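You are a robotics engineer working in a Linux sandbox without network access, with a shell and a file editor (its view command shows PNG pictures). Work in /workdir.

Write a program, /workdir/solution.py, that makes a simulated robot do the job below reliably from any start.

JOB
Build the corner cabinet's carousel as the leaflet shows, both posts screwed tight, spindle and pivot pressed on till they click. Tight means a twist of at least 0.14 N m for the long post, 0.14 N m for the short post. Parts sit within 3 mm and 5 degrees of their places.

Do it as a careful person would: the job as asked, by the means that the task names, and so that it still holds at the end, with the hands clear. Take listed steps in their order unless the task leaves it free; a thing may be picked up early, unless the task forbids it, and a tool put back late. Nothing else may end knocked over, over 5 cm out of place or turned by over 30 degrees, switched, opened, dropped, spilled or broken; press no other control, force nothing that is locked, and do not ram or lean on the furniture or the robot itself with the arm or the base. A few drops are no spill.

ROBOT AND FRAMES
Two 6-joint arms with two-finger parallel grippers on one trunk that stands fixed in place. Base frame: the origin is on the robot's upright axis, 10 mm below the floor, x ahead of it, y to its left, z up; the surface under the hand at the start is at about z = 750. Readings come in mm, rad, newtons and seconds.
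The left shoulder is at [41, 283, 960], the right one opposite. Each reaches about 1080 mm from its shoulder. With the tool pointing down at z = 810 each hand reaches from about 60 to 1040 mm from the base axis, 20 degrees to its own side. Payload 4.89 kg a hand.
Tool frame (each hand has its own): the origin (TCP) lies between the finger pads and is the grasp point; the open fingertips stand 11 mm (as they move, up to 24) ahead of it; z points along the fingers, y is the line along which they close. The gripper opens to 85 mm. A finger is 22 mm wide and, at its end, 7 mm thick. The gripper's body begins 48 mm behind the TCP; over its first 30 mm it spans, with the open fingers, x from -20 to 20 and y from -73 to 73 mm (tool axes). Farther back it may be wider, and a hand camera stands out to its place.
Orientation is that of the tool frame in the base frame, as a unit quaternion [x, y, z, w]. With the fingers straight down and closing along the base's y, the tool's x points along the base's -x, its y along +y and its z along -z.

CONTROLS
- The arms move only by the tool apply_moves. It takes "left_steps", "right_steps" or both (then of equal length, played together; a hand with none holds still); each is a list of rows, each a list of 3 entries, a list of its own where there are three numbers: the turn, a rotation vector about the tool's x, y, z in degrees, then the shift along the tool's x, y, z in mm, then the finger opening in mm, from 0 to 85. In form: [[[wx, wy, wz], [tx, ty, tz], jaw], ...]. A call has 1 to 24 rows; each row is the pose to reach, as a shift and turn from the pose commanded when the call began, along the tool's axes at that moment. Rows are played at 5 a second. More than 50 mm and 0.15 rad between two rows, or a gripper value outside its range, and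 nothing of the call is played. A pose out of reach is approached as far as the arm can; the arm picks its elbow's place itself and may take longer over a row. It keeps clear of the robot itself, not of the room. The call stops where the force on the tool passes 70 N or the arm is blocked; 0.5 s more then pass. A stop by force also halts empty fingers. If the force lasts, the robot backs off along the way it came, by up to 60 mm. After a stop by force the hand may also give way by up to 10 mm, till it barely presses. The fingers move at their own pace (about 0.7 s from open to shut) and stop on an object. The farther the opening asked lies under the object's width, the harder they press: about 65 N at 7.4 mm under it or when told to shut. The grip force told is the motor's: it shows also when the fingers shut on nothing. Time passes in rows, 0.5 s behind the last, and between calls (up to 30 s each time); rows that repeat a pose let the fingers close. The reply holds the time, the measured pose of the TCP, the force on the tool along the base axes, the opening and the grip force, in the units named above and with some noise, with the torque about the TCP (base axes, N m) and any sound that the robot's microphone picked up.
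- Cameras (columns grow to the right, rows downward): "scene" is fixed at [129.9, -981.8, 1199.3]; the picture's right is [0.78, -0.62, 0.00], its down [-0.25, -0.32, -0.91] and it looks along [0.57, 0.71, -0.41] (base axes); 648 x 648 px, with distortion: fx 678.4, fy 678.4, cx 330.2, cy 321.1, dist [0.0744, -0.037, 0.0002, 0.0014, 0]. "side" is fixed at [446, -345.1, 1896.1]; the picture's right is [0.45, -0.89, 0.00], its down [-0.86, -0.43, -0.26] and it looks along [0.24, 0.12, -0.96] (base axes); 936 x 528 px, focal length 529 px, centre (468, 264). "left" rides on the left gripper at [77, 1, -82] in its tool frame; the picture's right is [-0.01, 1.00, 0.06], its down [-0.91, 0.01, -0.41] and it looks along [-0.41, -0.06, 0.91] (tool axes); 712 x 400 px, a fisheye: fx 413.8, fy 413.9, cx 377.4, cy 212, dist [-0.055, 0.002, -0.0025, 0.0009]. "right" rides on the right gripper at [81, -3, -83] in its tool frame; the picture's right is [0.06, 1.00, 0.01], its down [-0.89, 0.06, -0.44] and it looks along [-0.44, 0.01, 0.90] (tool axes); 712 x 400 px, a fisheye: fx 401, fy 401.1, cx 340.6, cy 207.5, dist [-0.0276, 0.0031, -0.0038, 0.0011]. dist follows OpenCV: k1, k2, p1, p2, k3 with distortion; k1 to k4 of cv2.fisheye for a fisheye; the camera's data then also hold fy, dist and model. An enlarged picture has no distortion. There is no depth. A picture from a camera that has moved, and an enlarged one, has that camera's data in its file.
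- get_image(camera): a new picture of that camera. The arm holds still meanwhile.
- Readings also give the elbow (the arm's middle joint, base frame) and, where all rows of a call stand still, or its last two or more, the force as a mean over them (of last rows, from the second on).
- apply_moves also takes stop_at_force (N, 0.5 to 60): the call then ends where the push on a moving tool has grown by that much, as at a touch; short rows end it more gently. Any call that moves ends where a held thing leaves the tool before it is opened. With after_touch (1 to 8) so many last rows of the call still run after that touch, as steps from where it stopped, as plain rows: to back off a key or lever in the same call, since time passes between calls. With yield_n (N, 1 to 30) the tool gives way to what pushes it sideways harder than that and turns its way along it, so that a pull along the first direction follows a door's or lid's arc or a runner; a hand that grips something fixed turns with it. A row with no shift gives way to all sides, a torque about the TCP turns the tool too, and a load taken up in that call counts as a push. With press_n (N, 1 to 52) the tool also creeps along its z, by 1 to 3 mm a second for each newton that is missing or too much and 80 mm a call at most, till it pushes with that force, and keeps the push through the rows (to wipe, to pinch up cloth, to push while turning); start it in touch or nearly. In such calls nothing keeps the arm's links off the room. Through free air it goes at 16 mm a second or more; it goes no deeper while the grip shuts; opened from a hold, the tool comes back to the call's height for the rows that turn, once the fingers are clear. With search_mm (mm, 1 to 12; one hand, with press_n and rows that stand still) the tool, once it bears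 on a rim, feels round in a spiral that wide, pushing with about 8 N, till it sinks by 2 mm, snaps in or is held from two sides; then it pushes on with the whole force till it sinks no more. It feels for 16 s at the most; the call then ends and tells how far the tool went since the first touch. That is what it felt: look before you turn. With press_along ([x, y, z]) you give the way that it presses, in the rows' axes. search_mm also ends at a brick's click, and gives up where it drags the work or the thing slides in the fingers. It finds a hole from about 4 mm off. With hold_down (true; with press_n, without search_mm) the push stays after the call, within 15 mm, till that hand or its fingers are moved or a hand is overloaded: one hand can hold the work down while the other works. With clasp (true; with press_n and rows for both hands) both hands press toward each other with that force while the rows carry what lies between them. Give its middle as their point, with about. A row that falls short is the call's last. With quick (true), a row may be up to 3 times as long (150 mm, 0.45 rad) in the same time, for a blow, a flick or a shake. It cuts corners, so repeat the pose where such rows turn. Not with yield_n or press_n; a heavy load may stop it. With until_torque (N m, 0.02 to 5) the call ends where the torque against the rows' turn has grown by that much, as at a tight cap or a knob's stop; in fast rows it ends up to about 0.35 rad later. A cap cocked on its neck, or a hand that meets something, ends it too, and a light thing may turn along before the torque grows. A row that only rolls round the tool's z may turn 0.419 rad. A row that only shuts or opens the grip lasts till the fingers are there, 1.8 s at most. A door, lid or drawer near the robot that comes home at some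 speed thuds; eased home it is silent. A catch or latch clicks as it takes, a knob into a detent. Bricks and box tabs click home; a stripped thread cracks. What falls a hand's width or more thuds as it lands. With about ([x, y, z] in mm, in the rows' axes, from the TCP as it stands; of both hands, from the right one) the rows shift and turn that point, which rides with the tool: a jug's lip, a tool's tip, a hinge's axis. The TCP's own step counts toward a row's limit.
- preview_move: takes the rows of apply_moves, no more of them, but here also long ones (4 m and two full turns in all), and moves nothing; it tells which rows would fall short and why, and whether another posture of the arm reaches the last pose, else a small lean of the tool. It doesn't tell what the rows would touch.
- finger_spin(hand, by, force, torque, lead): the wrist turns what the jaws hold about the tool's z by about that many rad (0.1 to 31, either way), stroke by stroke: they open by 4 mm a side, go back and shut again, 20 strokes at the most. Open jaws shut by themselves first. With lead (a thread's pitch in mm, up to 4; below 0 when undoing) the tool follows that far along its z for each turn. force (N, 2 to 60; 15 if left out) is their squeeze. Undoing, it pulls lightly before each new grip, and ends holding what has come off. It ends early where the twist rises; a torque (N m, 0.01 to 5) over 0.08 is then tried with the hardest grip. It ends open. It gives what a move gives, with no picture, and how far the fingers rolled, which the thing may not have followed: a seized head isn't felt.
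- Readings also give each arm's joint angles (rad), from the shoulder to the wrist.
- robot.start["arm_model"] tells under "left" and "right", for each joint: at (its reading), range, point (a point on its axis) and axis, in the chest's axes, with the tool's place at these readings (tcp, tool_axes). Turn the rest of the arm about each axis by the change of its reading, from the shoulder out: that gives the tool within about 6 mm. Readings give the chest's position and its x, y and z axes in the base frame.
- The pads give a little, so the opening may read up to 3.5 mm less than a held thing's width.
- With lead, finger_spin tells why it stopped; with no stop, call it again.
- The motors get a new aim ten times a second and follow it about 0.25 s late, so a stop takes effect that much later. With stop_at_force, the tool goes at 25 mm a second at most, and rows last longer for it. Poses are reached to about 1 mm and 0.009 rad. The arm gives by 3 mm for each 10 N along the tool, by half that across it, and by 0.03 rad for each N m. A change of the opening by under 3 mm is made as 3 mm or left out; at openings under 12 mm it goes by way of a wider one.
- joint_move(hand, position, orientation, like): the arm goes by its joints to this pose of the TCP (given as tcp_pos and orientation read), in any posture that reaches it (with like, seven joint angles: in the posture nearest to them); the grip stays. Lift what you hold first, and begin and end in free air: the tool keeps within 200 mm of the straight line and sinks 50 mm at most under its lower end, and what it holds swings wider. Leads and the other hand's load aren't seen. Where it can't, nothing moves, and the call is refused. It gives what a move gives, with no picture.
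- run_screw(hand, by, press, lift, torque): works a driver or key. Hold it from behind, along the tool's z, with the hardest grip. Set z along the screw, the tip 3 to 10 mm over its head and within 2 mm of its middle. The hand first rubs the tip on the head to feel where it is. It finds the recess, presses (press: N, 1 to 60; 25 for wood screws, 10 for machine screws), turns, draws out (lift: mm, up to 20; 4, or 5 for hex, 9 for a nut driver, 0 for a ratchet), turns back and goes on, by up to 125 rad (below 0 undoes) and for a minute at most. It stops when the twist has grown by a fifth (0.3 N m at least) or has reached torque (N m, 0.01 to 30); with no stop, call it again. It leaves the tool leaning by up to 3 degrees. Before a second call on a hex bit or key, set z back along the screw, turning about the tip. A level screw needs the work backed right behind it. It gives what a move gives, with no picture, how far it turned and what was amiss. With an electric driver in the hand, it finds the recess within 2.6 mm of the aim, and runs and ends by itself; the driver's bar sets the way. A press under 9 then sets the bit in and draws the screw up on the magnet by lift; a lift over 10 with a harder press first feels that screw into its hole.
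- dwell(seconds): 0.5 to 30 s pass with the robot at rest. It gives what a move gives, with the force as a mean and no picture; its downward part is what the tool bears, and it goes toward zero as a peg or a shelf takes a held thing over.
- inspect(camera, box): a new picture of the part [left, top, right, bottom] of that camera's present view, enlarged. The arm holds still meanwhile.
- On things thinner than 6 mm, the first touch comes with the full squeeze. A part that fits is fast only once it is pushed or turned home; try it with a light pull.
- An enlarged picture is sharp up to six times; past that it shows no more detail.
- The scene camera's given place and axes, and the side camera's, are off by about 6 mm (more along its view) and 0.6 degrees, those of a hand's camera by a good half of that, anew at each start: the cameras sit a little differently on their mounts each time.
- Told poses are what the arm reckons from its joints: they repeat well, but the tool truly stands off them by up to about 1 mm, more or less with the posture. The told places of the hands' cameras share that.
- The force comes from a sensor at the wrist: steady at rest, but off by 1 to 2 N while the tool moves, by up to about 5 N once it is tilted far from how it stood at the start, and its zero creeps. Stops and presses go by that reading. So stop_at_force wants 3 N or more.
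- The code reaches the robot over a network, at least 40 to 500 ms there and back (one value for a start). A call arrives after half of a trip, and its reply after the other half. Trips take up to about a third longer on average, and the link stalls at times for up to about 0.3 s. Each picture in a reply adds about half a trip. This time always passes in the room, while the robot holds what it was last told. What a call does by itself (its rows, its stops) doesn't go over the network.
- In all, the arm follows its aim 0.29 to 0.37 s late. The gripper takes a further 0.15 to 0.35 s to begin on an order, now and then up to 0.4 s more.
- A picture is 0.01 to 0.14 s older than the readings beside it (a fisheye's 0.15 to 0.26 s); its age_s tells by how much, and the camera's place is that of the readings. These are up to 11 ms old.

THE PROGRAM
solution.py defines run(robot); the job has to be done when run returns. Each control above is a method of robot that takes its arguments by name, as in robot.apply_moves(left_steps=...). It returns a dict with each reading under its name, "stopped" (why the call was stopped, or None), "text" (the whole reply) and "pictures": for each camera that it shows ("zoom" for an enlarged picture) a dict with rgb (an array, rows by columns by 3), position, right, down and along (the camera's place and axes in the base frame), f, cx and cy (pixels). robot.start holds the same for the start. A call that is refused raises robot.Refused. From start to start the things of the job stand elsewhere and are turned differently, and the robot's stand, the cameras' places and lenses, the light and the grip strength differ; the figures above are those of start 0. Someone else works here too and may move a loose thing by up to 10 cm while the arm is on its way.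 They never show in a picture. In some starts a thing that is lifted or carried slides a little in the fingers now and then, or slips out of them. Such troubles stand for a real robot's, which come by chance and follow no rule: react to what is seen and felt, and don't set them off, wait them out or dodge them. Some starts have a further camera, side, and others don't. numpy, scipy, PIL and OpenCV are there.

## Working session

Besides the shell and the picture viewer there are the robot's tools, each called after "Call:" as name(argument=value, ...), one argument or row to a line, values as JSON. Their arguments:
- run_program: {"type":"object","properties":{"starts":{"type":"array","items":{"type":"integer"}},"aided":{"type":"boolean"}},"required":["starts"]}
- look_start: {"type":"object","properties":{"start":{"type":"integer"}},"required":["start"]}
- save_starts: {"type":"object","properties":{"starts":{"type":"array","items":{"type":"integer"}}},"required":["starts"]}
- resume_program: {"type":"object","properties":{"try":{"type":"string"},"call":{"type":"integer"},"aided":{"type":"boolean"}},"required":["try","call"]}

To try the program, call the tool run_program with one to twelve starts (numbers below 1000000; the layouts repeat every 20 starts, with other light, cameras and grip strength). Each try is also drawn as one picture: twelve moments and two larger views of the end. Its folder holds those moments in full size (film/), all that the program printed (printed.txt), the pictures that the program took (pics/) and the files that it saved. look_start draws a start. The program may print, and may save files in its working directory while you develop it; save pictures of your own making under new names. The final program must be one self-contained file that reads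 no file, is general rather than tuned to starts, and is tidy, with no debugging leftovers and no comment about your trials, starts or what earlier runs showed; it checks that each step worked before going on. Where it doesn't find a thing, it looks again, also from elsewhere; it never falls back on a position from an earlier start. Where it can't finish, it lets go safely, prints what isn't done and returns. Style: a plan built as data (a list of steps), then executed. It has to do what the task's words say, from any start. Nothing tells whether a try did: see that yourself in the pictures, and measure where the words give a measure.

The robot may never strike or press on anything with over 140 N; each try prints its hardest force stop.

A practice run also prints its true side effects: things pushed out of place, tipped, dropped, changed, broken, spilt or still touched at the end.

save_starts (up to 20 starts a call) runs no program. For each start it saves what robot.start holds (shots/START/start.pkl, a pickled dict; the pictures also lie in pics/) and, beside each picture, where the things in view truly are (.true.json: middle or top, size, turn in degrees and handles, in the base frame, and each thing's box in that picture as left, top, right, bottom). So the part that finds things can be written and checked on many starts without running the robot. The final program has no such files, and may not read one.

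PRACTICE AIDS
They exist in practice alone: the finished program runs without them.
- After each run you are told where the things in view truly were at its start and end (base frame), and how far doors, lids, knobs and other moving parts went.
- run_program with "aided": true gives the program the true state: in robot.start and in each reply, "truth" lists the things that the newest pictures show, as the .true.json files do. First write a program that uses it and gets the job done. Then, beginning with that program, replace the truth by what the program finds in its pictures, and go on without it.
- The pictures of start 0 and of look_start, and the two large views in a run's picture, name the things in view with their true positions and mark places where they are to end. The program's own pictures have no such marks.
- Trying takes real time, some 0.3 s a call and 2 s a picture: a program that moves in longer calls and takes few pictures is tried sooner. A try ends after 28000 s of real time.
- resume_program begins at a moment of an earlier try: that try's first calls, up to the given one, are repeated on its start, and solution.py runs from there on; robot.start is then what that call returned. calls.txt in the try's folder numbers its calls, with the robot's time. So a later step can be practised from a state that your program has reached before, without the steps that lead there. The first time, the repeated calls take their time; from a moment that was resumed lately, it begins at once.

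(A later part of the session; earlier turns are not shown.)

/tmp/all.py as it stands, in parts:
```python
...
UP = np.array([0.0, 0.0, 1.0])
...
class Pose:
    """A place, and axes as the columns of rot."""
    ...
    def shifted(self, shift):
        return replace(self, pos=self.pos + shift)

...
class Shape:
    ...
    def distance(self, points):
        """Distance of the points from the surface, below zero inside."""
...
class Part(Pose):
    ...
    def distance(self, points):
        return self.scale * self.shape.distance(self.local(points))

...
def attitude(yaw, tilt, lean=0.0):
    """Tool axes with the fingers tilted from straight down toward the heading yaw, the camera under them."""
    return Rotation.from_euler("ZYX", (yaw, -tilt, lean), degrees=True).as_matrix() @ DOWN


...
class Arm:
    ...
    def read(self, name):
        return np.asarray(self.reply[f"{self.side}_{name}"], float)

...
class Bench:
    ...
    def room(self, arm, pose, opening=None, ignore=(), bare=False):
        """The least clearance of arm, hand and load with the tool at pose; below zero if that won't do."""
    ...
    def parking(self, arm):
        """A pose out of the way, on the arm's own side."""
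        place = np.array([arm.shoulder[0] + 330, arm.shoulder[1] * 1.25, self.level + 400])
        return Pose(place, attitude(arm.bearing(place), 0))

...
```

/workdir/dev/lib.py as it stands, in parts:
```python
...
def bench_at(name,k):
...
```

```bash
cd /workdir && cat src/b_vision.py; cat dev/hooks.py dev/lib.py dev/resume.py build.py ln.sh tr.sh
```

```text
# ------------------------------------------------------------------ vision

# Ranges of warmth (log of red over blue, against a shelf's) and of brightness
# (against the picture's median) that a colour may show.
COLOURS = {
    "teal": ((-9.0, -0.3), (0.0, 9.0)),
    "dark": ((-0.6, 0.3), (0.0, 0.85)),
    "pale": ((-0.35, 0.25), (0.55, 9.0)),
    "steel": ((-0.45, 0.35), (0.2, 9.0)),
    "warm": ((0.2, 9.0), (0.2, 9.0)),
}


def sample(image, pixels):
    """Image values at pixel positions, zero outside it."""
    flat = pixels.reshape(-1, 2).astype(np.float32)
    rows = np.pad(flat, ((0, 512 - len(flat) % 512), (0, 0))).reshape(-1, 512, 2)
    values = cv2.remap(image, rows, None, cv2.INTER_LINEAR)
    return values.reshape(-1, *image.shape[2:])[:len(flat)].reshape(*pixels.shape[:-1], *image.shape[2:])


def in_sight(points, eye, blockers):
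    """Which of the points none of the blockers hides from eye."""
    free = np.ones(len(points), bool)
    for solid in blockers:
        free[free] = ~solid.hides(points[free], eye)
    return free


class View:
    """An undistorted picture, its camera's place and its edges."""

    def __init__(self, picture, blockers=(), white=None, point=None, radius=None, hinges=()):
        self.point, self.radius = point, radius  # what it was aimed at
        self.eye = np.asarray(picture["position"], float)
        self.rot = Rotation.from_matrix(np.c_[picture["right"], picture["down"], picture["along"]]).as_matrix()
        self.focal = picture["f"]
        self.centre = np.array([picture["cx"], picture["cy"]])
        self.hinges = hinges  # the wrist joints that carry the camera
        self.blockers = list(blockers)  # parts that may hide what is looked for
        self.white = white  # warmth of a shelf in this camera
        self.rgb = cv2.GaussianBlur(np.asarray(picture["rgb"], np.float32), (0, 0), 0.9)
        gx, gy = (cv2.Sobel(self.rgb, cv2.CV_32F, *order, scale=1 / 8) for order in ((1, 0), (0, 1)))
        self.energy = (gx * gx + gy * gy).mean(2)
        self.slant = np.dstack([(gx * gx - gy * gy).mean(2), 2 * (gx * gy).mean(2)])
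        self.grain = max(0.7, 1.8 * float(np.sqrt(np.median(self.energy))))
        self.brightness = float(np.median(self.rgb.mean(2)))
        self.fields = {}

    def corrected(self, error):
        """The same picture with the camera shifted and turned in its own axes, and the wrist bent."""
        camera = Pose(self.eye + self.rot @ error[:3], self.rot @ rotation(error[3:6])).bent(self.hinges, error[6:])
        view = copy.copy(self)
        view.eye, view.rot = camera.pos, camera.rot
        return view

    def project(self, points):
        seen = (points - self.eye) @ self.rot
        return self.centre + self.focal * seen[..., :2] / np.maximum(seen[..., 2:], 1.0)

    def inside(self, pixels):
        return ((pixels > 3) & (pixels < np.array(self.rgb.shape[1::-1]) - 4)).all(-1)

    def shows(self, points):
        return self.inside(self.project(points)) & in_sight(points, self.eye, self.blockers)

    def pixel_size(self, points):
        return np.maximum((points - self.eye) @ self.rot[:, 2], 1.0) / self.focal

    def warmth(self, points):
        rgb = sample(self.rgb, self.project(points)) + 6
        return np.log(rgb[..., 0] / rgb[..., 2])

    def colour_share(self, part, shifts=np.zeros((1, 3))):
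        """For each shift of the part, the share of its patches that show its colour."""
        patches = part.shape.patches
        if not part.upright and part.shape.period is None:
            patches = UP * part.shape.height * np.linspace(0.15, 0.85, 5)[:, None]
        points = part.world(patches) + shifts[:, None]
        pixels = self.project(points)
        good = self.inside(pixels)
        if self.white is not None:
            shades = self.warmth(points) - self.white, sample(self.rgb, pixels).mean(-1) / self.brightness
            for shade, (low, high) in zip(shades, COLOURS[part.shape.colour]):
                good &= (low < shade) & (shade < high)
        return good.mean(1)

    def outline(self, part, alone=False):
        """Points of the part's visible edges, in its own axes, and their normals in the picture."""
        rows = part.shape.outline(part.local(self.eye))
        rows = rows[rows[:, 2] >= part.sunk - 0.01]
        if not alone:
            rows = rows[self.shows(part.world(rows[:, :3]))]
        rows = rows[~part.hides(part.world(rows[:, :3]), self.eye)]
        points = rows[:, :3]
        along = unit(self.project(part.world(points + 0.1 * rows[:, 3:])) - self.project(part.world(points)))
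        return points, along[:, ::-1] * (1, -1)

    def agreement(self, part, shifts, step, most=400, alone=False):
        """For each shift of the part, how well the picture's edges run along its outline."""
        blur = round(float(np.clip(0.45 * step / self.pixel_size(part.middle), 0.5, 6)) * 2) / 2
        if blur not in self.fields:
            field = self.slant / (self.energy + 4 * self.grain ** 2)[..., None]
            self.fields[blur] = cv2.GaussianBlur(field, (0, 0), blur)
        points, normals = self.outline(part, alone)
        if len(points) < 12:
            return np.zeros(len(shifts))
        chosen = np.linspace(0, len(points) - 1, min(most, len(points))).astype(int)
        nx, ny = normals[chosen].T
        found = sample(self.fields[blur], self.project(part.world(points[chosen]) + shifts[:, None]))
        return (found[..., 0] @ (nx * nx - ny * ny) + found[..., 1] @ (2 * nx * ny)) / len(chosen)

    def match(self, part, reach):
        """Pair outline points with edges up to reach away.

        Gives the paired points, their normals, the edges' pixels and how many points were tried.
        """
        points, normals = self.outline(part)
        span = int(np.clip(reach / self.pixel_size(part.middle), 2, 40)) + 1
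        offsets = np.arange(-span, span + 1.0)
        pixels = self.project(part.world(points))
        lines = pixels[:, None] + offsets[:, None] * normals[:, None]
        nx, ny = normals.T[..., None]
        slant, energy = sample(self.slant, lines), sample(self.energy, lines)
        across = slant[..., 0] * (nx * nx - ny * ny) + slant[..., 1] * 2 * nx * ny
        strength = np.sqrt(np.maximum(across, 0))
        before, here, after = strength[:, :-2], strength[:, 1:-1], strength[:, 2:]
        peak = (here >= before) & (here > after) & (here > self.grain) & (across > 0.6 * energy)[:, 1:-1]
        merit = peak * np.sqrt(here) * np.exp(-(offsets[1:-1] / span) ** 2 * 1.5)
        rows = np.flatnonzero(peak.any(1))
        best = rows, merit[rows].argmax(1)
        fine = 0.5 * (before[best] - after[best]) / (before[best] - 2 * here[best] + after[best])
        found = pixels[rows] + normals[rows] * (offsets[best[1] + 1] + fine)[:, None]
        return points[rows], normals[rows], found, len(points)

    def misfit(self, part, points, normals, found):
        """Distances of paired points from their edges, in units of what is to be expected."""
        world = part.world(points)
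        return ((self.project(world) - found) * normals).sum(1) / np.hypot(0.5, 0.15 / self.pixel_size(world))

    def support(self, part):
        """The share of the part's outline that lies on edges of the picture."""
        *pairs, tried = self.match(part, 0.5)
        return float((np.abs(self.misfit(part, *pairs)) < 2.5).sum() / max(tried, 30))


def fit(model, sigma, reaches=(1.5, 1.0, 0.6, 0.5)):
    """The parameters that lay the outlines onto the edges.

    model maps parameters to pairs of view and part; sigma is how far from zero each may well be.
    """
    sigma = np.asarray(sigma, float)
    x = np.zeros(len(sigma))
    for reach in reaches:
        pairs = [view.match(part, reach)[:3] for view, part in model(x)]
        worth = np.concatenate([np.full(len(p[0]), 25 / max(len(p[0]), 60)) for p in pairs])

        def misfit(x):
            return np.concatenate([view.misfit(part, *p) for (view, part), p in zip(model(x), pairs)])

        errors = misfit(x)
        slopes = np.stack([(misfit(x + 1e-3 * axis) - errors) / 1e-3 for axis in np.eye(len(x))], 1)
        step = np.zeros(len(x))
        for tolerance in np.geomspace(max(4 * reach, 1.5), 1.2, 5):
            weighted = slopes.T * (worth / (1 + ((errors + slopes @ step) / tolerance) ** 2))
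            step = -np.linalg.solve(weighted @ slopes + np.diag(sigma ** -2), weighted @ errors + x / sigma ** 2)
        x += step
    return x


def turn_shows(part, axis=UP):
    """Whether a turn about axis changes the part's looks."""
    return part.shape.period is not None or abs(part.rot[:, 2] @ axis) < 0.98


def turn_step(part, step, axis=UP):
    """The turn about axis that moves the part's ends by about step."""
    ends = part.world(part.shape.marks) - part.middle
    return np.degrees(1.5 * step / length(np.cross(ends, axis)).max())


def settle(views, part, rise=0.05, lean=0.01, reaches=(1.5, 1.0, 0.6, 0.5)):
    """Fit a part that is nearly in place; rise and lean are how uncertain its height and tilt are."""
    sigma = [5, 5, rise, lean, lean, 5 if turn_shows(part) else 0.01]
    x = fit(lambda x: [(view, part.moved(x[:3], x[3:])) for view in views], sigma, reaches)
    return part.moved(x[:3], x[3:])


def snap(views, part, reach, swing=0.0, plane=np.eye(3)):
    """Find a part that has slid by up to reach, and turned by up to swing, in the x-y plane of these axes."""
    finest = max(0.4, 0.8 * views[0].pixel_size(part.middle))
    axis = plane[:, 2]
    while True:
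        step = max(reach / 10, finest)
        turn = turn_step(part, step, axis)
        count = int(np.ceil(swing / turn)) if turn_shows(part, axis) else 0
        options = [part.moved(turn=axis * turn * i) for i in range(-count, count + 1)]
        shifts = level_grid(reach, step) @ plane.T
        scores = np.array([sum(view.agreement(option, shifts, step) for view in views) for option in options])
        best = np.unravel_index(scores.argmax(), scores.shape)
        part = options[best[0]].shifted(shifts[best[1]])
        if step <= finest:
            return part
        reach, swing = 2 * step, min(swing, 1.5 * turn)


def backing(views, part):
    return float(np.mean([view.support(part) for view in views]))


def pinpoint(views, part, reach, swing=0.0, rise=0.0):
    """Find a part within reach, swing and rise of its place; gives its support, and the part."""
    options = [settle(views, snap(views, part.shifted(UP * lift), reach, swing), 0.3 + rise / 3, reaches=(1, 0.6, 0.4))
               for lift in spaced(-rise, rise, 1.5)]
    return max(((backing(views, option), option) for option in options), key=lambda pair: pair[0])


def hunt(view, model, reach, count, allowed=lambda places: np.True_):
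    """The likeliest parts, with their support, that rest as model does at allowed places within reach of it."""
    step = max(1.2, 2 * view.pixel_size(model.middle), model.radius / 40)
    swing = turn_step(model, 1.3 * step)
    turns = np.arange(0, model.shape.period if model.upright else 360, swing) if turn_shows(model) else [0]
    cell = level_grid(22 * step, step)
    hits = []
    for offset in level_grid(reach, 45 * step):
        part = model.shifted(offset)
        near = cell[view.inside(view.project(part.middle + cell)) & (length(offset + cell) < reach)]
        if len(near) and model.kind not in ("base", "tray"):
            near = near[view.colour_share(centre_patch(part) if turn_shows(part) else part, near) > 0.55]
        if len(near):
            near = near[allowed(part.middle + near) & view.shows(part.middle + 3 * UP + near)]
        for turn in turns if len(near) else []:
            option = part.moved(turn=UP * turn)
            shifts = near[view.colour_share(option, near) > 0.55]
            if len(shifts):
                scores = view.agreement(option, shifts, step, most=80, alone=True)
                hits += [(scores[i], option, shifts[i]) for i in np.argsort(-scores)[:25]]
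    places, found = np.zeros((0, 3)), []
    for _, option, shift in sorted(hits, key=lambda hit: -hit[0])[:3000]:
        if len(found) < count and not (length(places - option.pos - shift) < max(8 + 2 * step, model.radius / 3)).any():
            places = np.vstack([places, option.pos + shift])
            found.append(settle([view], snap([view], option.shifted(shift), 2 * step, swing), reaches=(1, 0.5)))
    rated = [(view.support(part), part) for part in found if view.colour_share(part)[0] > 0.55]
    return sorted(rated, key=lambda pair: -pair[0])


def centre_patch(part):
    """The part with a single colour patch, on the vertical through its middle."""
    height = part.world(part.shape.patches)[:, 2].mean() if part.upright else part.middle[2]
    shape = copy.copy(part.shape)
    shape.patches, shape.period = part.local(np.array([[*part.middle[:2], height]])), 360
    return replace(part, shape=shape)

# ---- dev hooks
import pickle, time, traceback
_LOG=open('log.txt','w',buffering=1); np.set_printoptions(suppress=True,precision=2,linewidth=220)
_S=dict(n=0,t=0,truth=[],views=[])
def log(*a): print(f"[{_S['n']} {_S['t']:.0f}]",*[round(float(x),2) if isinstance(x,(float,np.floating)) else x for x in a],file=_LOG)
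_call=Arm.call
def call(self,name,**k):
    r=_call(self,name,**k); _S['n']+=1; _S['t']=r.get('t',_S['t'])
    if r.get('truth'): _S['truth']=r['truth']
    if name=='inspect': _S['pic']=r['pictures']['zoom']
    else:
        rows=k.get(self.side+'_steps',[]); o={a:b for a,b in k.items() if not a.endswith('steps')}
        extra=[l for l in r['text'].split('\n') if not l.startswith(('left_','right_','chest','t:')) and 'joints allow' not in l]
        log(' ',self.side[0],len(rows),o or '',self.pose.pos,angles(self.pose).round(1),'F',self.read('force'),'T',self.read('ft_torque'),'o',self.read('opening'),self.read('grip_force'),(r['stopped'] or '').split('):')[-1][:40],[e[:150] for e in extra if e and not e.startswith('stopped in row')] or '')
    return r
Arm.call=call
_look=Arm.look
def look(self,*a,**k):
    v=_look(self,*a,**k); v.n=_S['n']; v.side=self.side; _S['view']=v
    _S['views'].append(dict(n=v.n,side=self.side,pose=(self.pose.pos,self.pose.rot),opening=self.opening,err=self.error,hinges=v.hinges,white=self.white,point=v.point,radius=v.radius,truth=_S['truth']))
    return v
Arm.look=look
def plain(p): return dict(kind=p.kind,pos=p.pos,rot=p.rot,scale=p.scale,sunk=p.sunk)
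def dump(bench,name='state.pkl',views=True):
    pickle.dump(dict(level=bench.level,scale=bench.scale,forward=bench.forward,views=_S['views'] if views else [],n=_S['n'],start=_S.get('start'),
        **{k:[plain(p) for p in getattr(bench,k)] for k in('fixtures','loose','built')},
        arms=[dict(err=a.error,white=a.white) for a in bench.arms]),open(name,'wb'))
_NAMES={'shelf':'carousel shelf','base':'carousel base','divider':'shelf divider','bearing':'thrust bearing','lock ring':'lock ring','sleeve':'spacer sleeve'}
def vs_truth(p):
    T=[t for t in _S['truth'] if t['name']==_NAMES.get(p.kind)]
    if not T: return ''
    t=min(T,key=lambda t:length(t['centre']-p.middle))
    return f"err {(p.middle-t['centre']).round(1)} yaw {wrap(heading(p.rot[:,0])-t['yaw'],90) if p.shape.period else 0:.1f} tilt {t['tilt']}"
_rate=rate; _take=take_stock
def rate(*a):
    x=_rate(*a); _S['rated'].append(x); return x
def take_stock(bench,views,kind,count):
    _S['rated']=A=[]; t=time.process_time(); f=_take(bench,views,kind,count)
    log('STOCK',kind,[round(a,2) for a,p in A if p in f],'next %.2f'%max([a for a,p in A if all(q.distance(p.middle)>18 for q in f)]+[0]),'%.0fs'%(time.process_time()-t),[(p.middle.round(),'up' if p.upright else 'LYING') for p in f[:2]] if count<3 else '')
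    return f
_Trouble_init=Trouble.__init__
def _ti(self,*a): Exception.__init__(self,*a); log('TROUBLE',*a)
Trouble.__init__=_ti
import os
def _draw(view,part,tag):
    img=(255*(np.clip(view.rgb,0,255)/255)**.75).astype(np.uint8)
    for u in view.project(part.world(view.outline(part)[0])): cv2.circle(img,tuple((u*16).round().astype(int)),10,(255,0,255),-1,cv2.LINE_AA,4)
    cv2.imwrite(f'fit_{view.n:04d}_{tag}.jpg'.replace(' ','_'),img[...,::-1],[cv2.IMWRITE_JPEG_QUALITY,80])
def rel(a,b): return f"d {(a.pos-b.pos).round(1)} r {rotation_vector(a.rot@b.rot.T).round(1)}"
_pin=pinpoint
def pinpoint(views,part,*a):
    s,p=_pin(views,part,*a); log('PIN',p.kind,np.array([v.support(p) for v in views]),p.pos.round(1),rel(p,part),vs_truth(p))
    for v in views: _draw(v,p,p.kind)
    return s,p
_fl=fit_load
def fit_load(views,held,tool,slid):
    s,p=_fl(views,held,tool,slid); _S['fl'].append(round(s,2)); _S['flv']=views; return s,p
def _held(fn,tag):
    def f(bench,arm,*a):
        _S['fl']=[]; was=arm.held; r=fn(bench,arm,*a); p=arm.held
        log(tag,p.kind,_S['fl'],rel(p,was),vs_truth(p),'SLID' if length(p.pos-was.pos)>2.5 or r is False else '')
        for v in _S['flv']: _draw(v,p,'held')
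        return r
    return f
regard_load=_held(regard_load,'HELD'); ask_other_hand=_held(ask_other_hand,'OTHER')
_fit_part=fit_part
def fit_part(bench,step):
    k=len(bench.built)-1; log('STEP',k,step.kind,'cpu %.0f'%time.process_time()); _S['bench']=bench
    if not os.path.exists(f'state_{k}.pkl'): dump(bench,f'state_{k}.pkl',False)
    _fit_part(bench,step)
_pg=plan_grasp
def plan_grasp(bench,arm,part,seats):
    t=time.process_time(); g=_pg(bench,arm,part,seats)
    if sys._getframe(1).f_code.co_name=='take': log('GRASP',arm.side,g and f'roll {arm.roll(g[0]):.0f} tilt {angles(g[0])[1]:.0f} o {g[1]:.0f}','%.1fs'%(time.process_time()-t))
    return g
import sys
def restore(robot,st):
    class R: start=st.get('start') or pickle.load(open('/workdir/shots/7/start.pkl','rb'))
    for v in R.start['pictures'].values(): v['rgb']=np.zeros(v['rgb'].shape[:2]+(3,),np.uint8)
    b=Bench(R)
    for v in R.start['pictures'].values(): v['rgb']=v['rgb'][...,:0]
    pass; _S['start']=R.start; _S['n']=st['n']
    for a in b.arms: a.robot=robot; a.reply=robot.start; a.aim=a.pose; a.jaw=a.opening
    b.level,b.scale,b.forward=st['level'],st['scale'],st['forward']
    for k in('fixtures','loose','built'): setattr(b,k,[Part(p['pos'],p['rot'],p['kind'],SHAPES[p['kind']],p['scale'],p['sunk']) for p in st[k]])
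    for a,d in zip(b.arms,st['arms']): a.set_error(d['err']); a.white=d['white']
    _S['bench']=b; return b
_run=run
def run(robot):
    _S['start']={**robot.start,'pictures':{k:{**v,'rgb':np.zeros(v['rgb'].shape[:2]+(0,))} for k,v in robot.start['pictures'].items()}}
    try: _run(robot)
    except Exception: log(traceback.format_exc()); print('failed')
    if 'bench' in _S: dump(_S['bench'])
import glob,pickle,sys,time,json,os
_s=''.join(open(f).read() for f in sorted(glob.glob('/workdir/src/*.py')))
open('/tmp/all.py','w').write(_s)
exec(compile(_s,'/tmp/all.py','exec'))
np.set_printoptions(suppress=True,precision=2,linewidth=200)
def draw(img,view,part,col,txt=''):
    P,_=view.outline(part)
    for u in view.project(part.world(P)): cv2.circle(img,tuple((u*16).round().astype(int)),8,col,-1,cv2.LINE_AA,4)
    if txt: cv2.putText(img,txt,tuple(np.clip(view.project(part.top),-999,999).astype(int)+[8,0]),0,.4,col,1,cv2.LINE_AA)
def onz(v,uv,z):
    d=v.rot@np.r_[(np.array(uv)-v.centre)/v.focal,1]; return v.eye+d*(z-v.eye[2])/d[2]
def montage(ims,cols,name='pics/a.png',w=None):
    if w: ims=[cv2.resize(i,(w,i.shape[0]*w//i.shape[1]),interpolation=cv2.INTER_AREA) for i in ims]
    while len(ims)%cols: ims=ims+[ims[0]*0]
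    cv2.imwrite('/workdir/'+name,np.vstack([np.hstack(ims[i:i+cols]) for i in range(0,len(ims),cols)])[...,::-1])
class Run:
    def __init__(s,name):
        s.dir='/workdir/runs/'+name; s.st=pickle.load(open(s.dir+'/state.pkl','rb'))
        s.files=sorted(glob.glob(s.dir+'/pics/*_zoom.png'),key=lambda f:int(os.path.basename(f).split('_')[0])); s.meta=s.st['views']
        s.level,s.scale=s.st['level'],s.st['scale']
        s.parts=[mk(p) for k in('fixtures','loose','built') for p in s.st[k]]
    def view(s,i,blockers=()):
        m=s.meta[i]; pic=json.load(open(s.files[i][:-3]+'json')); pic['rgb']=cv2.imread(s.files[i])[...,::-1].copy()
        f=Part(m['pose'][0],m['pose'][1],'fingers',fingers(round(m['opening'])))
        white=s.st['arms'][m['side']=='right']['white']
        v=View(pic,[f,*blockers],white,m.get('point'),m.get('radius'),m.get('hinges') or s.arm(m['side']).hinges(Pose(*m['pose']))).corrected(s.st['arms'][m['side']=='right']['err']); v.img=pic['rgb']; v.meta=m; return v
    def arm(s,side):
        if not hasattr(s,'b'): s.b=fake_bench(s)
        return s.b.arms[side=='right']
    def model(s,kind,pos,rot=np.eye(3),sunk=0): return Part(np.array(pos,float),rot,kind,SHAPES[kind],s.scale,sunk)
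def mk(p): return Part(p['pos'],p['rot'],p['kind'],SHAPES[p['kind']],p['scale'],p['sunk'])
class Bent(Part):
    """part whose radii / heights (and for ribs |u|,|v|) can be perturbed: d = {(axis,value):delta}"""
    d={}
    def world(s,P):
        P=np.array(P,float)
        if P.ndim==2 and s.d:
            Q=P.copy(); r=length(P[:,:2]); a=np.abs(P[:,:2]); big=a.argmax(1); i=np.arange(len(P))
            for (ax,val),dv in s.d.items():
                if ax=='r': m=abs(r-val)<.004; Q[m,:2]+=P[m,:2]/val*dv
                if ax=='z': Q[abs(P[:,2]-val)<.004,2]+=dv
                if ax in 'uv':
                    c=big if ax=='u' else 1-big; m=abs(a[i,c]-val)<1e-6; Q[i[m],c[m]]+=np.sign(P[i[m],c[m]])*dv
                if ax in 'xy':
                    c='xy'.index(ax); m=abs(a[:,c]-val)<1e-6; Q[m,c]+=np.sign(P[m,c])*dv
            P=Q
        return Part.world(s,P)
def bent(p,keys,x):
    b=Bent(p.pos,p.rot,p.kind,p.shape,p.scale,p.sunk); b.d=dict(zip(keys,x)); return b
def true_scale(n):
    from tr import truth
    T=truth(n%20); a=[t['size'][0] for t in T if t['name']=='carousel shelf'][0]; b=[t['size'][0] for t in T if t['name']=='carousel base'][0]
    return (max((a-.5)/280,(b-.5)/200)+min((a+.5)/280,(b+.5)/200))/2

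def fake_bench(r):
    class R: start=pickle.load(open('/workdir/shots/%d/start.pkl'%(int(r.dir.split('start')[1].split('_')[0])%20),'rb'))
    b=Bench(R); b.level,b.scale,b.forward=r.level,r.scale,r.st['forward']
    for k in('fixtures','loose','built'): setattr(b,k,[mk(p) for p in r.st[k]])
    return b
def bench_at(name,k):
    st=pickle.load(open(f'/workdir/runs/{name}/state_{k}.pkl','rb'))
    class R: start=st['start']
    for v in R.start['pictures'].values(): v['rgb']=np.zeros(v['rgb'].shape[:2]+(3,),np.uint8)
    b=Bench(R); b.level,b.scale,b.forward=st['level'],st['scale'],st['forward']
    for k in('fixtures','loose','built'): setattr(b,k,[mk(p) for p in st[k]])
    for a in b.arms: a.aim=b.parking(a)
    return b
def run(robot):
    name,k0,k1=open('/workdir/dev/resume.txt').read().split()
    b=restore(robot,pickle.load(open(f'/workdir/runs/{name}/state_{k0}.pkl','rb')))
    try:
        for step in PLAN[int(k0):int(k1)]: persist(carry_out,b,step,tries=4)
        print('done')
    except Exception: log(traceback.format_exc()); print('failed')
    withdraw(b); dump(b)
import sys,glob
s=''.join(open(f).read() for f in sorted(glob.glob('src/*.py')))
for extra in sys.argv[1:]: s+='\n\n'+open(f'dev/{extra}.py').read()
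compile(s,'solution.py','exec')
open('solution.py','w').write(s); print(len(s.splitlines()),'lines')
#!/bin/bash
# ln.sh run from to [width]
awk -F'[][ ]' -v a=$2 -v b=$3 '$2>=a && $2<=b' runs/$1/log.txt | sed -E 's/ T \[[^]]*\]//; s/array//g; s/  +/ /g; s/the force on the tool changed by as muc/FORCE/' | cut -c1-${4:-190}
#!/bin/bash
# tr.sh runprefix : troubles, sounds and slides only
for d in runs/$1*; do echo "== $d $(tail -1 $d/printed.txt | cut -c1-70)"; awk '/STEP/{s=$4" "$5} /TROUBLE|SLID|OTHER|Error|heard: [^s]/{print "   step",s,":",(length($0)>170?substr($0,1,11) ".." substr($0,length($0)-120):$0)}' $d/log.txt | head -${2:-8}; done
```

```bash
cd /workdir && ./ln.sh 015_start3 505 540 | head -50; echo; ./ln.sh 015_start12 570 612 | head -70
```

```text
[505 1203] r 15 {'stop_at_force': 4} [ 680.79 -121.08 993.19] [34.1 0.1 -0.4] F [-0.2 0.2 0.2] o 3.9 82.3 
[506 1204] r 2 [ 680.79 -121.08 993.29] [34.1 0.1 -0.4] F [-0.1 0.2 0. ] o 14.7 0.1 
[507 1206] r 3 [ 680.19 -121.18 1033.49] [34.1 0.1 -0.4] F [-0.3 0.1 -0.6] o 14.7 0.1 
[508 1207] r 3 [ 677.59 -113.58 1078.89] [29.7 0.1 -0.1] F [ 0.2 0.3 -0.6] o 14.7 0.3 
[510 1210] r 7 [ 616.1 -130.07 1058.68] [14.4 36.1 0.1] F [-0.9 -0.5 0.6] o 14.7 0.0 
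[511 1210] PIN divider [0.91 0.88] [ 680.9 -121.5 939.3] d [ 0.2 -0.3 0.1] r [ 0. 0. -0.] err [-1.1 0.5 0.6] yaw -0.1 tilt 0
[511 1210] STEP 14 divider cpu 215
[512 1216] r 12 [773.96 -5.29 881.09] [-9.6 -0.1 0.2] F [-0.2 -0.2 0.4] o 14.7 0.0 
[514 1221] r 16 [726.66 34.24 860.5 ] [-39.7 35.8 0.1] F [-1.2 0.6 0.4] o 14.7 0.0 
[515 1221] PIN divider [0.85 0.93] [772.4 -12.5 741.6] d [0.1 1.3 0.5] r [ 0. -0. 0.2] err [-0.6 1.5 -0.1] yaw -0.1 tilt 0
[515 1221] GRASP right roll -22 tilt -12 o 15 0.0s
[516 1224] r 2 [726.76 34.15 860.7 ] [-39.7 35.8 0.1] F [-1.3 0.4 0.3] o 14.7 0.0 
[517 1228] r 18 [783.18 -12.88 836.02] [ -2.9 -12. 0.1] F [0.4 0. 0. ] o 14.7 1.1 
[518 1228] PIN divider [0.85] [771.4 -12. 741.7] d [-1. 0.5 0.1] r [-0. 0. -0.1] err [-1.6 2. 0. ] yaw -0.2 tilt 0
[519 1231] r 9 {'stop_at_force': 6} [775.17 -12.28 797.02] [ -2.9 -12. 0.1] F [ 0.2 -0.3 0.4] o 14.7 0.1 
[520 1233] r 2 [775.17 -12.38 796.82] [ -2.9 -12. 0.1] F [ 0.1 -0.2 0.6] o 3.9 82.1 
[521 1234] r 3 [775.27 -12.18 806.92] [ -2.9 -12. 0.1] F [ 0.1 -0.1 -0.4] o 3.9 82.6 
[522 1236] r 3 [774.87 -12.38 827.22] [ -2.9 -12. 0.1] F [ 0.4 0.2 -0.1] o 3.9 82.4 
[522 1236] TROUBLE no clear way for the right arm
[522 1236] STEP 14 divider cpu 217
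[522 1236] TROUBLE no clear way for the right arm
[522 1236] STEP 14 divider cpu 218
[522 1236] TROUBLE no clear way for the right arm
[522 1236] STEP 14 divider cpu 219
[522 1236] TROUBLE no clear way for the right arm
[522 1236] STEP 14 divider cpu 219
[522 1236] TROUBLE no clear way for the right arm
[523 1241] r 2 [774.97 -12.28 839.62] [ -2.9 -12. 0.1] F [ 0.3 0.6 -0.3] o 3.9 82.6 
[524 1245] r 15 {'stop_at_force': 6} [775.27 -11.98 796.92] [ -2.9 -12. 0.1] F [ 0.5 -0.1 0.4] o 3.9 82.0 
[525 1246] r 2 [775.27 -11.98 797.02] [ -2.9 -12. 0.1] F [0.3 0.1 0.5] o 14.7 0.1 
[526 1248] r 3 [783.78 -12.88 836.12] [ -2.9 -12. 0.1] F [ 0.2 -0.1 0. ] o 14.7 0.2 
[526 1248] TROUBLE no clear way for the right arm
[526 1248] TROUBLE no clear way for the right arm
[526 1248] TROUBLE no clear way for the right arm

[570 1404] r 24 {'stop_at_force': 8} [ 537.69 -29.75 1010.86] [27. -0.2 -0.1] F [-0.3 -0.7 1. ] o 57.6 81.1 
[571 1407] r 10 {'stop_at_force': 8} [537.89 -29.55 993.86] [27. -0.1 -0.2] F [-0.2 -0.8 3.8] o 57.6 81.6 
[572 1409] r 2 [537.89 -29.55 992.56] [27. -0.1 -0.2] F [ 0.1 -0.5 1.1] o 67.2 0.0 
[573 1410] r 3 [ 537.79 -29.55 1032.56] [27. -0.1 -0.2] F [-0.3 0. 0.4] o 67.2 0.0 
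[574 1412] r 3 [ 550.98 -37.45 1091.06] [41.8 -0. -0.2] F [-0.3 -0.4 0. ] o 67.2 0.0 
[576 1415] r 6 [ 502.5 -80.55 1072.65] [41.6 36.1 0.1] F [ 0.7 -1.3 2.5] o 67.2 0.2 
[577 1415] PIN lock ring [0.77 0.72] [537.7 -30. 972.9] d [ 0. -0.2 -2.2] r [-0. 0. -0.] err [-0.3 -1. 0.5] yaw 0.0 tilt 0
[577 1415] STEP 17 spindle cpu 272
[578 1421] r 15 [ 783.17 -226.05 864.96] [20.9 0. 0.1] F [ 0.9 -0.1 0.8] o 67.2 0.0 
[580 1424] r 6 [ 721.02 -249.31 846.85] [20.5 35.9 0.1] F [ 1.4 -1.8 1.6] o 67.2 0.1 
[581 1424] PIN spindle [0.61 0.73] [ 749.7 -206.1 754.3] d [ 0.2 0.3 -0.4] r [ 0. 0. -0.2] 
[581 1424] PIN spindle [0.29 0.35] [ 794. -222.7 754.4] d [-1.3 0.6 -0.4] r [ 0. 0. -0.1] 
[581 1424] GRASP right roll -21 tilt -25 o 27 0.8s
[582 1430] r 2 [ 721.02 -249.11 846.85] [20.5 35.9 0.1] F [ 1.4 -2.1 1.6] o 27.1 0.0 
[583 1433] r 11 [ 790.92 -220.43 807.87] [-20.4 -24.8 0.2] F [0. 1.3 0.4] o 27.1 0.0 
[584 1433] PIN spindle [0.72] [ 749.8 -206.3 754.5] d [ 0.1 -0.2 0.2] r [0. 0. 0.1] 
[585 1437] r 9 {'stop_at_force': 6} [ 774.92 -215.03 771.77] [-20.4 -24.6 0.1] F [0. 0.7 1.4] o 27.1 0.0 
[586 1439] r 2 [ 774.52 -215.73 772.17] [-20.4 -25.1 0.2] F [0.2 0.8 1.3] o 21.6 85.0 
[587 1440] r 3 [ 774.82 -215.13 781.67] [-20.4 -25.1 0.2] F [0. 0.9 0.4] o 21.6 84.7 
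[588 1442] r 3 [ 774.82 -215.03 801.67] [-20.4 -25.1 0.2] F [-0.4 1.5 -0.3] o 21.6 84.7 
[589 1448] r 24 [ 519.6 -27.42 1073.01] [-6.8 65.1 -0.4] F [ 1.9 -5.1 0.5] o 21.6 84.8 
[591 1450] r 6 [ 522.29 -38.1 1073.32] [28. 65.1 -0.2] F [ 1.2 -2.5 1.9] o 21.6 84.6 
[592 1450] PIN short post [0.81 0.77] [537.9 -29.4 934.2] d [ 0.2 0.4 -1.4] r [-0. 0. 0.] 
[593 1450] HELD spindle [0.63, 0.32] d [-0.2 -0.3 -0.2] r [-0. -0.1 0. ] 
[594 1454] r 2 [ 522.59 -37.4 1049.42] [27.9 65.1 -0.3] F [ 1.5 -3. 2. ] o 21.6 84.6 
[595 1458] r 19 {'stop_at_force': 8} [ 521.99 -37.9 1032.82] [27.3 65. 0.4] F [ 2.3 -2.4 3. ] o 21.6 84.8 FORCE 
[596 1458] HELD spindle [0.55, 0.17, 0.55] d [ 0.2 -0.3 0.1] r [ 0. -0.2 0. ] 
[597 1460] r 1 [ 522.29 -38. 1035.62] [27.7 64.9 0. ] F [ 2.1 -2.4 2.1] o 21.6 84.7 
[598 1462] r 10 {'stop_at_force': 8} [ 522.68 -37.1 1033.12] [27.5 64.7 0.2] F [ 1.8 -2.7 3.2] o 21.6 84.9 FORCE 
[599 1463] r 1 [ 523.48 -37. 1036.12] [27.4 64.6 0.4] F [ 1.4 -2.8 2. ] o 21.6 84.8 
[600 1466] r 11 {'stop_at_force': 8} [ 521.89 -37.5 1032.72] [27.4 64.9 0.2] F [ 1.9 -2.8 3.9] o 21.6 85.3 FORCE 
[601 1467] r 1 [ 522.18 -37.3 1035.32] [27.2 64.3 0.6] F [ 1.5 -2.5 1.8] o 21.6 84.7 
[602 1469] r 10 {'stop_at_force': 8} [ 522.88 -36.5 1033.12] [27.5 64.7 0.1] F [ 1.8 -3.6 3.1] o 21.6 84.5 FORCE 
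[603 1470] r 1 [ 522.58 -36.5 1035.52] [27.2 64.3 0.2] F [ 1.7 -5.3 1.9] o 21.6 83.9 
[604 1472] r 10 {'stop_at_force': 8} [ 522.28 -37.7 1032.92] [26.9 64.4 0.6] F [ 2.3 -2.3 2.9] o 21.6 84.7 FORCE 
[605 1472] HELD spindle [0.61, 0.24, 0.6] d [-0. 0.1 0.2] r [0. 0. 0.] 
[606 1474] r 1 [ 522.38 -37.4 1035.82] [26.9 64.4 0.6] F [ 2.4 -3.3 1.9] o 21.6 84.2 
[607 1476] r 10 {'stop_at_force': 8} [ 522.08 -37. 1032.92] [27.5 64.9 -0.2] F [ 2.2 -3.1 3.6] o 21.6 85.0 FORCE 
[608 1477] r 1 [ 522.08 -36.9 1035.22] [27.7 64.2 0.1] F [ 4. -4.4 0.6] o 21.6 84.5 
[609 1479] r 10 {'stop_at_force': 8} [ 521.89 -37.5 1032.92] [27.5 64.9 0.3] F [ 2.4 -3.2 3.3] o 21.6 84.5 FORCE 
[610 1480] r 1 [ 522.18 -37.6 1035.62] [27.8 64.4 -0.1] F [ 1.4 -2.1 2.1] o 21.6 84.3 
[611 1482] r 10 {'stop_at_force': 8} [ 523.68 -37.6 1033.12] [26.7 64.6 1.3] F [ 1. -2.3 3.1] o 21.6 84.5 FORCE 
[612 1483] r 1 [ 524.28 -37.4 1035.02] [27.5 64. 0.5] F [-1.6 -3.3 0.9] o 21.6 84.8 
```

```bash
cd /workdir && cat > dev/t20.py <<'EOF'
exec(open('/workdir/dev/lib.py').read())
b=bench_at('015_start3',14); a=b.arms[1]
a.aim=Pose(np.array([783.78,-12.88,836.12]),attitude(-2.9,-12))
a.reply=dict(a.reply); a.reply['right_opening']=14.7
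print('level',b.level,'room',b.room(a,a.aim), 'park room', b.room(a,b.parking(a)))
for h in range(0,400,20):
    p=a.aim.shifted(UP*h); 
    balls=a.balls(p,14.7,None)
    print(h,round(b.room(a,p),1), [(q.kind,round((q.distance(balls[:,:3])-balls[:,3]).min())) for q in b.parts if (q.distance(balls[:,:3])-balls[:,3]).min()<25] if balls is not None else None)
for q in b.built: print(q.kind,q.pos)
EOF
python3 dev/t20.py; for r in 015_start1 015_start5 015_start14 014_start8; do echo $r; awk '/STEP 17/{f=1} /STEP 18/{f=0} f' runs/$r/log.txt | grep -E "GRASP|stop_at_force': 8|TROUB" | sed -E 's/ T \[[^]]*\]//; s/  +/ /g' | cut -c1-170; done
```

```text
level 737.7108340882241 room 16.75902076812457 park room 40.0
0 16.8 [('divider', 17)]
20 25.7 []
40 26.3 []
60 35.7 []
80 40.0 []
100 40.0 []
120 40.0 []
140 -inf None
160 -inf None
180 -inf None
200 -inf None
220 -inf None
240 -inf None
260 -inf None
280 -inf None
300 -inf None
320 -inf None
340 -inf None
360 -inf None
380 -inf None
base [ 615.28 -163.9   739.02]
long post [ 615.28 -163.9   770.18]
bearing [ 615.57 -163.5   769.98]
shelf [ 615.19 -163.24  779.25]
divider [571.68 -98.06 781.87]
divider [ 680.17 -120.66  782.48]
divider [ 549.1  -207.12  782.06]
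divider [ 659.97 -229.89  782.13]
lock ring [ 615.16 -163.63  819.07]
sleeve [ 615.24 -163.67  828.69]
short post [ 615.28 -163.9   935.72]
bearing [ 614.4  -164.06  926.88]
shelf [ 615.61 -164.95  936.08]
divider [ 571.99 -100.22  938.74]
divider [ 680.91 -121.52  939.3 ]
015_start1
[607 1509] GRASP right roll 87 tilt 45 o 34 0.7s
[622 1544] r 20 {'stop_at_force': 8} [ 592.67 -113.71 1044.8 ] [ 18.8 -45. -0.5] F [ 2.3 1.8 -2.8] o 22.3 46.4 the force on the tool changed by as muc ['heard: snap']
015_start5
[587 1472] GRASP right roll 94 tilt -25 o 28 1.7s
[602 1510] r 20 {'stop_at_force': 8} [ 550.27 19.53 1038.64] [27.4 65. -0.3] F [ 5.3 -1.4 -1.1] o 22.9 87.7 the force on the tool changed by as muc ['stops so far: 1, the
015_start14
[593 1447] GRASP right roll -82 tilt -35 o 29 0.9s
[609 1495] GRASP right roll -2 tilt 45 o 35 1.2s
[624 1526] r 21 {'stop_at_force': 8} [ 536.97 3.06 1067.79] [-10.1 -44.9 0.3] F [ 0. -0.3 3.8] o 23.9 44.8 ['heard: snap']
014_start8
[558 1427] GRASP right roll 18 tilt -45 o 34 0.1s
[572 1460] r 20 {'stop_at_force': 8} [ 566.24 -243.3 1049.69] [11.7 45.2 0. ] F [ 0.1 -0.4 7.8] o 22.3 61.9 
```

```bash
cd /workdir && ./ln.sh 015_start5 602 632 230; echo; ./ln.sh 015_start0 611 626; echo; ./ln.sh 015_start18 603 612
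```

```text
[602 1510] r 20 {'stop_at_force': 8} [ 550.27 19.53 1038.64] [27.4 65. -0.3] F [ 5.3 -1.4 -1.1] o 22.9 87.7 FORCE ['stops so far: 1, the hardest at 70 N']
[603 1512] r 2 [ 550.27 19.53 1038.74] [27.4 65. -0.3] F [ 5.3 -2. -3.3] o 31.6 0.1 ['stops so far: 1, the hardest at 70 N']
[604 1513] r 3 [ 518.17 3.33 1055.34] [27.4 65.1 -0.4] F [ 5.2 -1.9 -3.3] o 31.6 0.1 ['stops so far: 1, the hardest at 70 N']
[605 1516] r 12 [ 565.17 27.12 1098.3 ] [30.1 -0.2 -0.1] F [-0.3 -0.2 0.1] o 31.6 0.4 ['stops so far: 1, the hardest at 70 N']
[606 1518] r 2 [ 565.17 27.12 1098.1 ] [30.1 -0.2 -0.1] F [-0.1 -0.3 0.1] o 0.0 70.4 ['stops so far: 1, the hardest at 70 N']
[607 1522] r 14 {'stop_at_force': 10} [ 565.57 27.32 1079.2 ] [30.1 -0.2 -0.1] F [0.1 0. 0.2] o 0.0 69.6 FORCE ['heard: snap', 'stops so far: 1, the hardest at 70 N']
[608 1524] r 3 [ 564.97 26.62 1108.5 ] [30.1 -0.2 -0.1] F [ 0.2 0.3 -0.3] o 0.0 69.5 ['stops so far: 1, the hardest at 70 N']
[609 1526] r 2 [ 564.77 26.62 1108.8 ] [30.1 0.2 -0. ] F [0.3 0.1 0.2] o 60.9 0.0 ['stops so far: 1, the hardest at 70 N']
[610 1527] r 2 [ 567.87 36.52 1140. ] [30.1 0.2 -0. ] F [0.2 0.1 0. ] o 60.9 0.0 ['stops so far: 1, the hardest at 70 N']
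[612 1530] r 6 [ 510.86 3.27 1123.48] [29.8 36.2 0.1] F [ 2.7 -1.3 -1.7] o 60.9 0.0 ['stops so far: 1, the hardest at 70 N']
[613 1530] PIN spindle [0.72 0.78] [ 564.7 26.8 1003.2] d [-0.3 -0.2 0.4] r [-0. 0. -0.] 
[613 1530] STEP 18 pivot cpu 246
[614 1536] r 20 [ 928.2 -285.06 873.23] [-0.5 18. 0.4] F [ 1.6 -1.3 0.2] o 60.9 0.0 ['stops so far: 1, the hardest at 70 N']
[616 1539] r 6 [ 881.53 -264.17 844.96] [-15.3 49.9 -0.4] F [ 3.6 -3. -0.4] o 60.9 0.1 ['stops so far: 1, the hardest at 70 N']
[617 1539] PIN pivot [0.98 0.98] [ 957.3 -291.7 755.6] d [ 1.2 -0.3 -0.8] r [-0. -0. -0.] 
[617 1539] GRASP right roll 0 tilt -0 o 53 0.0s
[618 1542] r 2 [ 881.63 -264.07 844.76] [-15.2 49.9 -0.5] F [ 3.6 -3.1 -0.3] o 52.8 0.3 ['stops so far: 1, the hardest at 70 N']
[619 1545] r 8 [ 956.76 -292.06 825.7 ] [ 0. 0.1 -0.3] F [ 0. -0.3 0. ] o 52.8 0.1 ['stops so far: 1, the hardest at 70 N']
[620 1545] PIN pivot [0.12] [ 956.8 -294.6 755.5] d [-0.5 -2.9 -0.1] r [0. 0. 0.] 
[620 1545] TROUBLE the pivot is not where it was
[621 1547] r 2 [ 957.26 -291.96 825.4 ] [-0.1 -0.1 -0.1] F [0.1 0.1 0.7] o 85.3 0.0 ['stops so far: 1, the hardest at 70 N']
[622 1551] r 12 [ 829.06 -189.59 1087.6 ] [ 6. -0.1 -0.2] F [ 0. -0.1 0.1] o 85.3 0.0 ['stops so far: 1, the hardest at 70 N']
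[624 1555] r 10 [ 644.36 -208.18 973.58] [ 6. 36.1 -0.1] F [ 2.8 -2.2 -0.5] o 85.3 0.0 ['stops so far: 1, the hardest at 70 N']
[625 1555] PIN tray [0.99 1. ] [ 912.6 -195.8 733.6] d [-0.3 0. -0.1] r [0. 0. 0.] 
[626 1558] r 2 [ 644.46 -208.18 973.68] [ 5.9 36. -0.1] F [ 2.9 -2.3 -0.4] o 85.3 0.1 ['stops so far: 1, the hardest at 70 N']
[627 1560] r 5 [ 772.7 -275.86 1064.03] [-0.5 17.9 0.1] F [ 1.2 -1.7 -0.3] o 85.3 0.1 ['stops so far: 1, the hardest at 70 N']
[629 1564] r 12 [ 851.1 -443.7 1063.5] [59.6 18.1 -0.1] F [ 0.7 -0.4 -1.1] o 85.3 0.1 ['stops so far: 1, the hardest at 70 N']
[630 1564] STOCK pivot [0.92] next 0.00 1s [(([ 904., -297., 767.]), 'up')]
[630 1564] STEP 18 pivot cpu 249
[631 1569] r 11 [ 899.46 -287.16 876.9 ] [74.1 -0.1 0.4] F [ 0.2 -0.3 0.2] o 85.3 0.0 ['stops so far: 1, the hardest at 70 N']

[611 1516] r 17 [ 909.12 -491.39 893.9 ] [-13.8 0.1 -0.1] F [-0.1 -0.2 -0.6] o 60.1 0.1 
[613 1520] r 6 [ 842.82 -474.87 877.02] [-13.6 36. -0.4] F [ 0.6 -0.6 1.1] o 60.1 0.0 
[614 1520] PIN pivot [0.98 0.97] [ 902.3 -490. 769.9] d [ 0.1 -0. 0.2] r [-0. -0. -0.] 
[614 1520] GRASP right roll 2 tilt -0 o 50 0.0s
[615 1522] r 2 [ 842.72 -474.87 876.92] [-14. 36.1 0.2] F [ 0.5 -0.3 0.7] o 50.0 0.1 
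[616 1525] r 6 [ 902.42 -490.09 840.1 ] [-12. 0.1 -0.1] F [-0.1 0.5 -0.1] o 50.0 0.1 
[617 1525] PIN pivot [0.13] [ 903.8 -491.6 769.9] d [ 1.6 -1.6 -0. ] r [-0. -0. 0.] 
[617 1525] TROUBLE the pivot is not where it was
[618 1528] r 2 [ 902.42 -490.09 840.1 ] [-12. 0.2 -0.1] F [0.4 0.4 0.1] o 85.3 0.1 
[619 1530] r 8 [ 798.63 -379.67 1107.2 ] [-7. -0.2 -0. ] F [-0.1 -0.1 0.5] o 85.3 0.0 
[621 1534] r 10 [ 612.63 -356.26 993.42] [-7.2 36. 0.1] F [0.2 0. 0.9] o 85.3 0.0 
[622 1534] PIN tray [0.98 0.97] [ 880. -388.2 749.2] d [ 0.4 0. -0.2] r [0. 0. 0.] 
[623 1537] r 2 [ 612.63 -356.16 993.22] [-7.2 36. 0.1] F [0.2 0.3 1. ] o 85.3 0.0 
[624 1540] r 11 [ 822.92 -472.3 1127.3 ] [-14.1 0.3 -0.2] F [ 0. 0. -0.3] o 85.3 0.1 
[626 1544] r 10 [ 639.82 -426.77 1013.82] [-14. 36.1 0.1] F [-0.2 -0.1 2.4] o 85.3 0.1 

[603 1578] r 19 [ 817.17 -259.05 892.05] [2.7 0.1 0.1] F [0.1 0.3 0.3] o 60.5 0.1 
[605 1581] r 6 [ 745.23 -262.85 883.99] [ 2.6 36.1 -0.2] F [ 0. 1.5 -1.4] o 60.5 0.0 
[606 1581] PIN pivot [0.98 0.98] [ 793.9 -253.2 767.1] d [ 0.2 -0.2 0.6] r [-0. 0. 0.] 
[606 1581] GRASP right roll -3 tilt -0 o 52 0.0s
[607 1584] r 2 [ 745.33 -262.75 883.89] [ 2.6 36. -0.2] F [ 0.1 1.3 -1.1] o 51.1 0.1 
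[608 1587] r 6 [ 794.27 -253.16 837.55] [0. 0.2 0. ] F [-0.2 0. 0. ] o 51.1 0.0 
[609 1587] PIN pivot [0.09] [ 792.7 -256.3 767.1] d [-1.3 -3.1 0. ] r [ 0. -0. 0.] 
[609 1587] TROUBLE the pivot is not where it was
[610 1590] r 2 [ 794.27 -253.06 837.25] [0. 0.2 0. ] F [-0.2 0. -0.2] o 85.3 0.1 
[611 1592] r 8 [ 774.18 -301.95 1108.65] [-0.5 -0.1 0.1] F [-0.2 0.3 -0.5] o 85.3 0.1 
```

```bash
cd /workdir && ./ln.sh 015_start5 595 602 230; grep -h "hardest" runs/015*/log.txt runs/014*/log.txt | sed -E 's/.*stops so far/stops/' | sort | uniq -c; grep -m3 -n "hardest" runs/015_start12/log.txt | cut -c1-250; echo; for r in 0 18; do awk '/STEP 18/{f=1} f' runs/015_start$r/log.txt | grep -E "PIN pivot|STOCK|TROUB"; done; sed -n '/^ *60[0-3]\b/p' runs/015_start5/calls.txt | cut -c1-300
```

```text
[595 1497] r 24 [ 576.22 -9.38 1083.73] [64.5 58.5 0.7] F [ 3.6 0.3 -4.6] o 22.9 87.7 ['stops so far: 1, the hardest at 70 N']
[596 1498] r 2 [ 556.85 11.92 1083.72] [61.6 64.7 0.7] F [ 4.3 0.3 -4.9] o 22.9 88.2 ['stops so far: 1, the hardest at 70 N']
[598 1501] r 6 [ 550.27 19.03 1084.04] [26.1 64.8 0.9] F [ 5.2 -1.8 -3.3] o 22.9 87.6 ['stops so far: 1, the hardest at 70 N']
[599 1501] PIN short post [0.8 0.82] [565. 27. 935.3] d [ 0. 0.1 -0.1] r [-0. 0. -0.] 
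[600 1501] HELD spindle [0.71, 0.71] d [-0.2 0.2 -0.3] r [ 0.3 0.1 -0. ] 
[601 1505] r 2 [ 549.97 18.93 1062.14] [27.3 65.1 -0.1] F [ 5.4 -1.9 -3.3] o 22.9 87.7 ['stops so far: 1, the hardest at 70 N']
[602 1510] r 20 {'stop_at_force': 8} [ 550.27 19.53 1038.64] [27.4 65. -0.3] F [ 5.3 -1.4 -1.1] o 22.9 87.7 FORCE ['stops so far: 1, the hardest at 70 N']
    358 stops: 1, the hardest at 70 N']

[614 1520] PIN pivot [0.98 0.97] [ 902.3 -490.   769.9] d [ 0.1 -0.   0.2] r [-0. -0. -0.] 
[617 1525] PIN pivot [0.13] [ 903.8 -491.6  769.9] d [ 1.6 -1.6 -0. ] r [-0. -0.  0.] 
[617 1525] TROUBLE the pivot is not where it was
[627 1544] STOCK pivot [0.88] next 0.19 1s [(array([ 896., -411.,  781.]), 'up')]
[631 1553] PIN pivot [0.99 0.98] [ 895.9 -411.   770.1] d [0.2 0.  0.2] r [-0. -0. -0.] 
[634 1558] PIN pivot [1.] [ 895.9 -411.3  770.2] d [-0.  -0.2  0. ] r [0. 0. 0.] 
[656 1602] PIN pivot [0.91 0.92] [ 648.7 -164.7 1039.9] d [ 0.2 -0.1 -0.2] r [-0. -0. -0.] 
[606 1581] PIN pivot [0.98 0.98] [ 793.9 -253.2  767.1] d [ 0.2 -0.2  0.6] r [-0.  0.  0.] 
[609 1587] PIN pivot [0.09] [ 792.7 -256.3  767.1] d [-1.3 -3.1  0. ] r [ 0. -0.  0.] 
[609 1587] TROUBLE the pivot is not where it was
[618 1605] PIN pivot [0.17 0.04] [ 772.3 -178.1  766.2] d [-9.1 -1.1 -1.1] r [ 0.  0. -0.] 
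[618 1605] TROUBLE the pivot is not where it was
[627 1623] PIN pivot [0.17 0.1 ] [759.9 -99.4 767. ] d [-10.1  10.5  -0.3] r [-0. -0. -0.] 
[627 1623] TROUBLE the pivot is not where it was
[637 1643] STOCK pivot [0.92] next 0.00 1s [(array([ 844., -203.,  778.]), 'up')]
[641 1653] PIN pivot [0.98 0.98] [ 844.1 -203.   767. ] d [0.1 0.1 0.1] r [-0.  0.  0.] 
[644 1659] PIN pivot [0.97] [ 844.  -203.1  766.6] d [-0.1 -0.1 -0.4] r [0. 0. 0.] 
[669 1713] PIN pivot [0.93 0.95] [ 444.7   59.7 1045.8] d [ 0.3  0.2 -0.1] r [-0.  0.  0.] 
600 1503.4 s inspect
601 1504.9 s apply_moves
602 1510.0 s apply_moves
603 1511.7 s apply_moves
```

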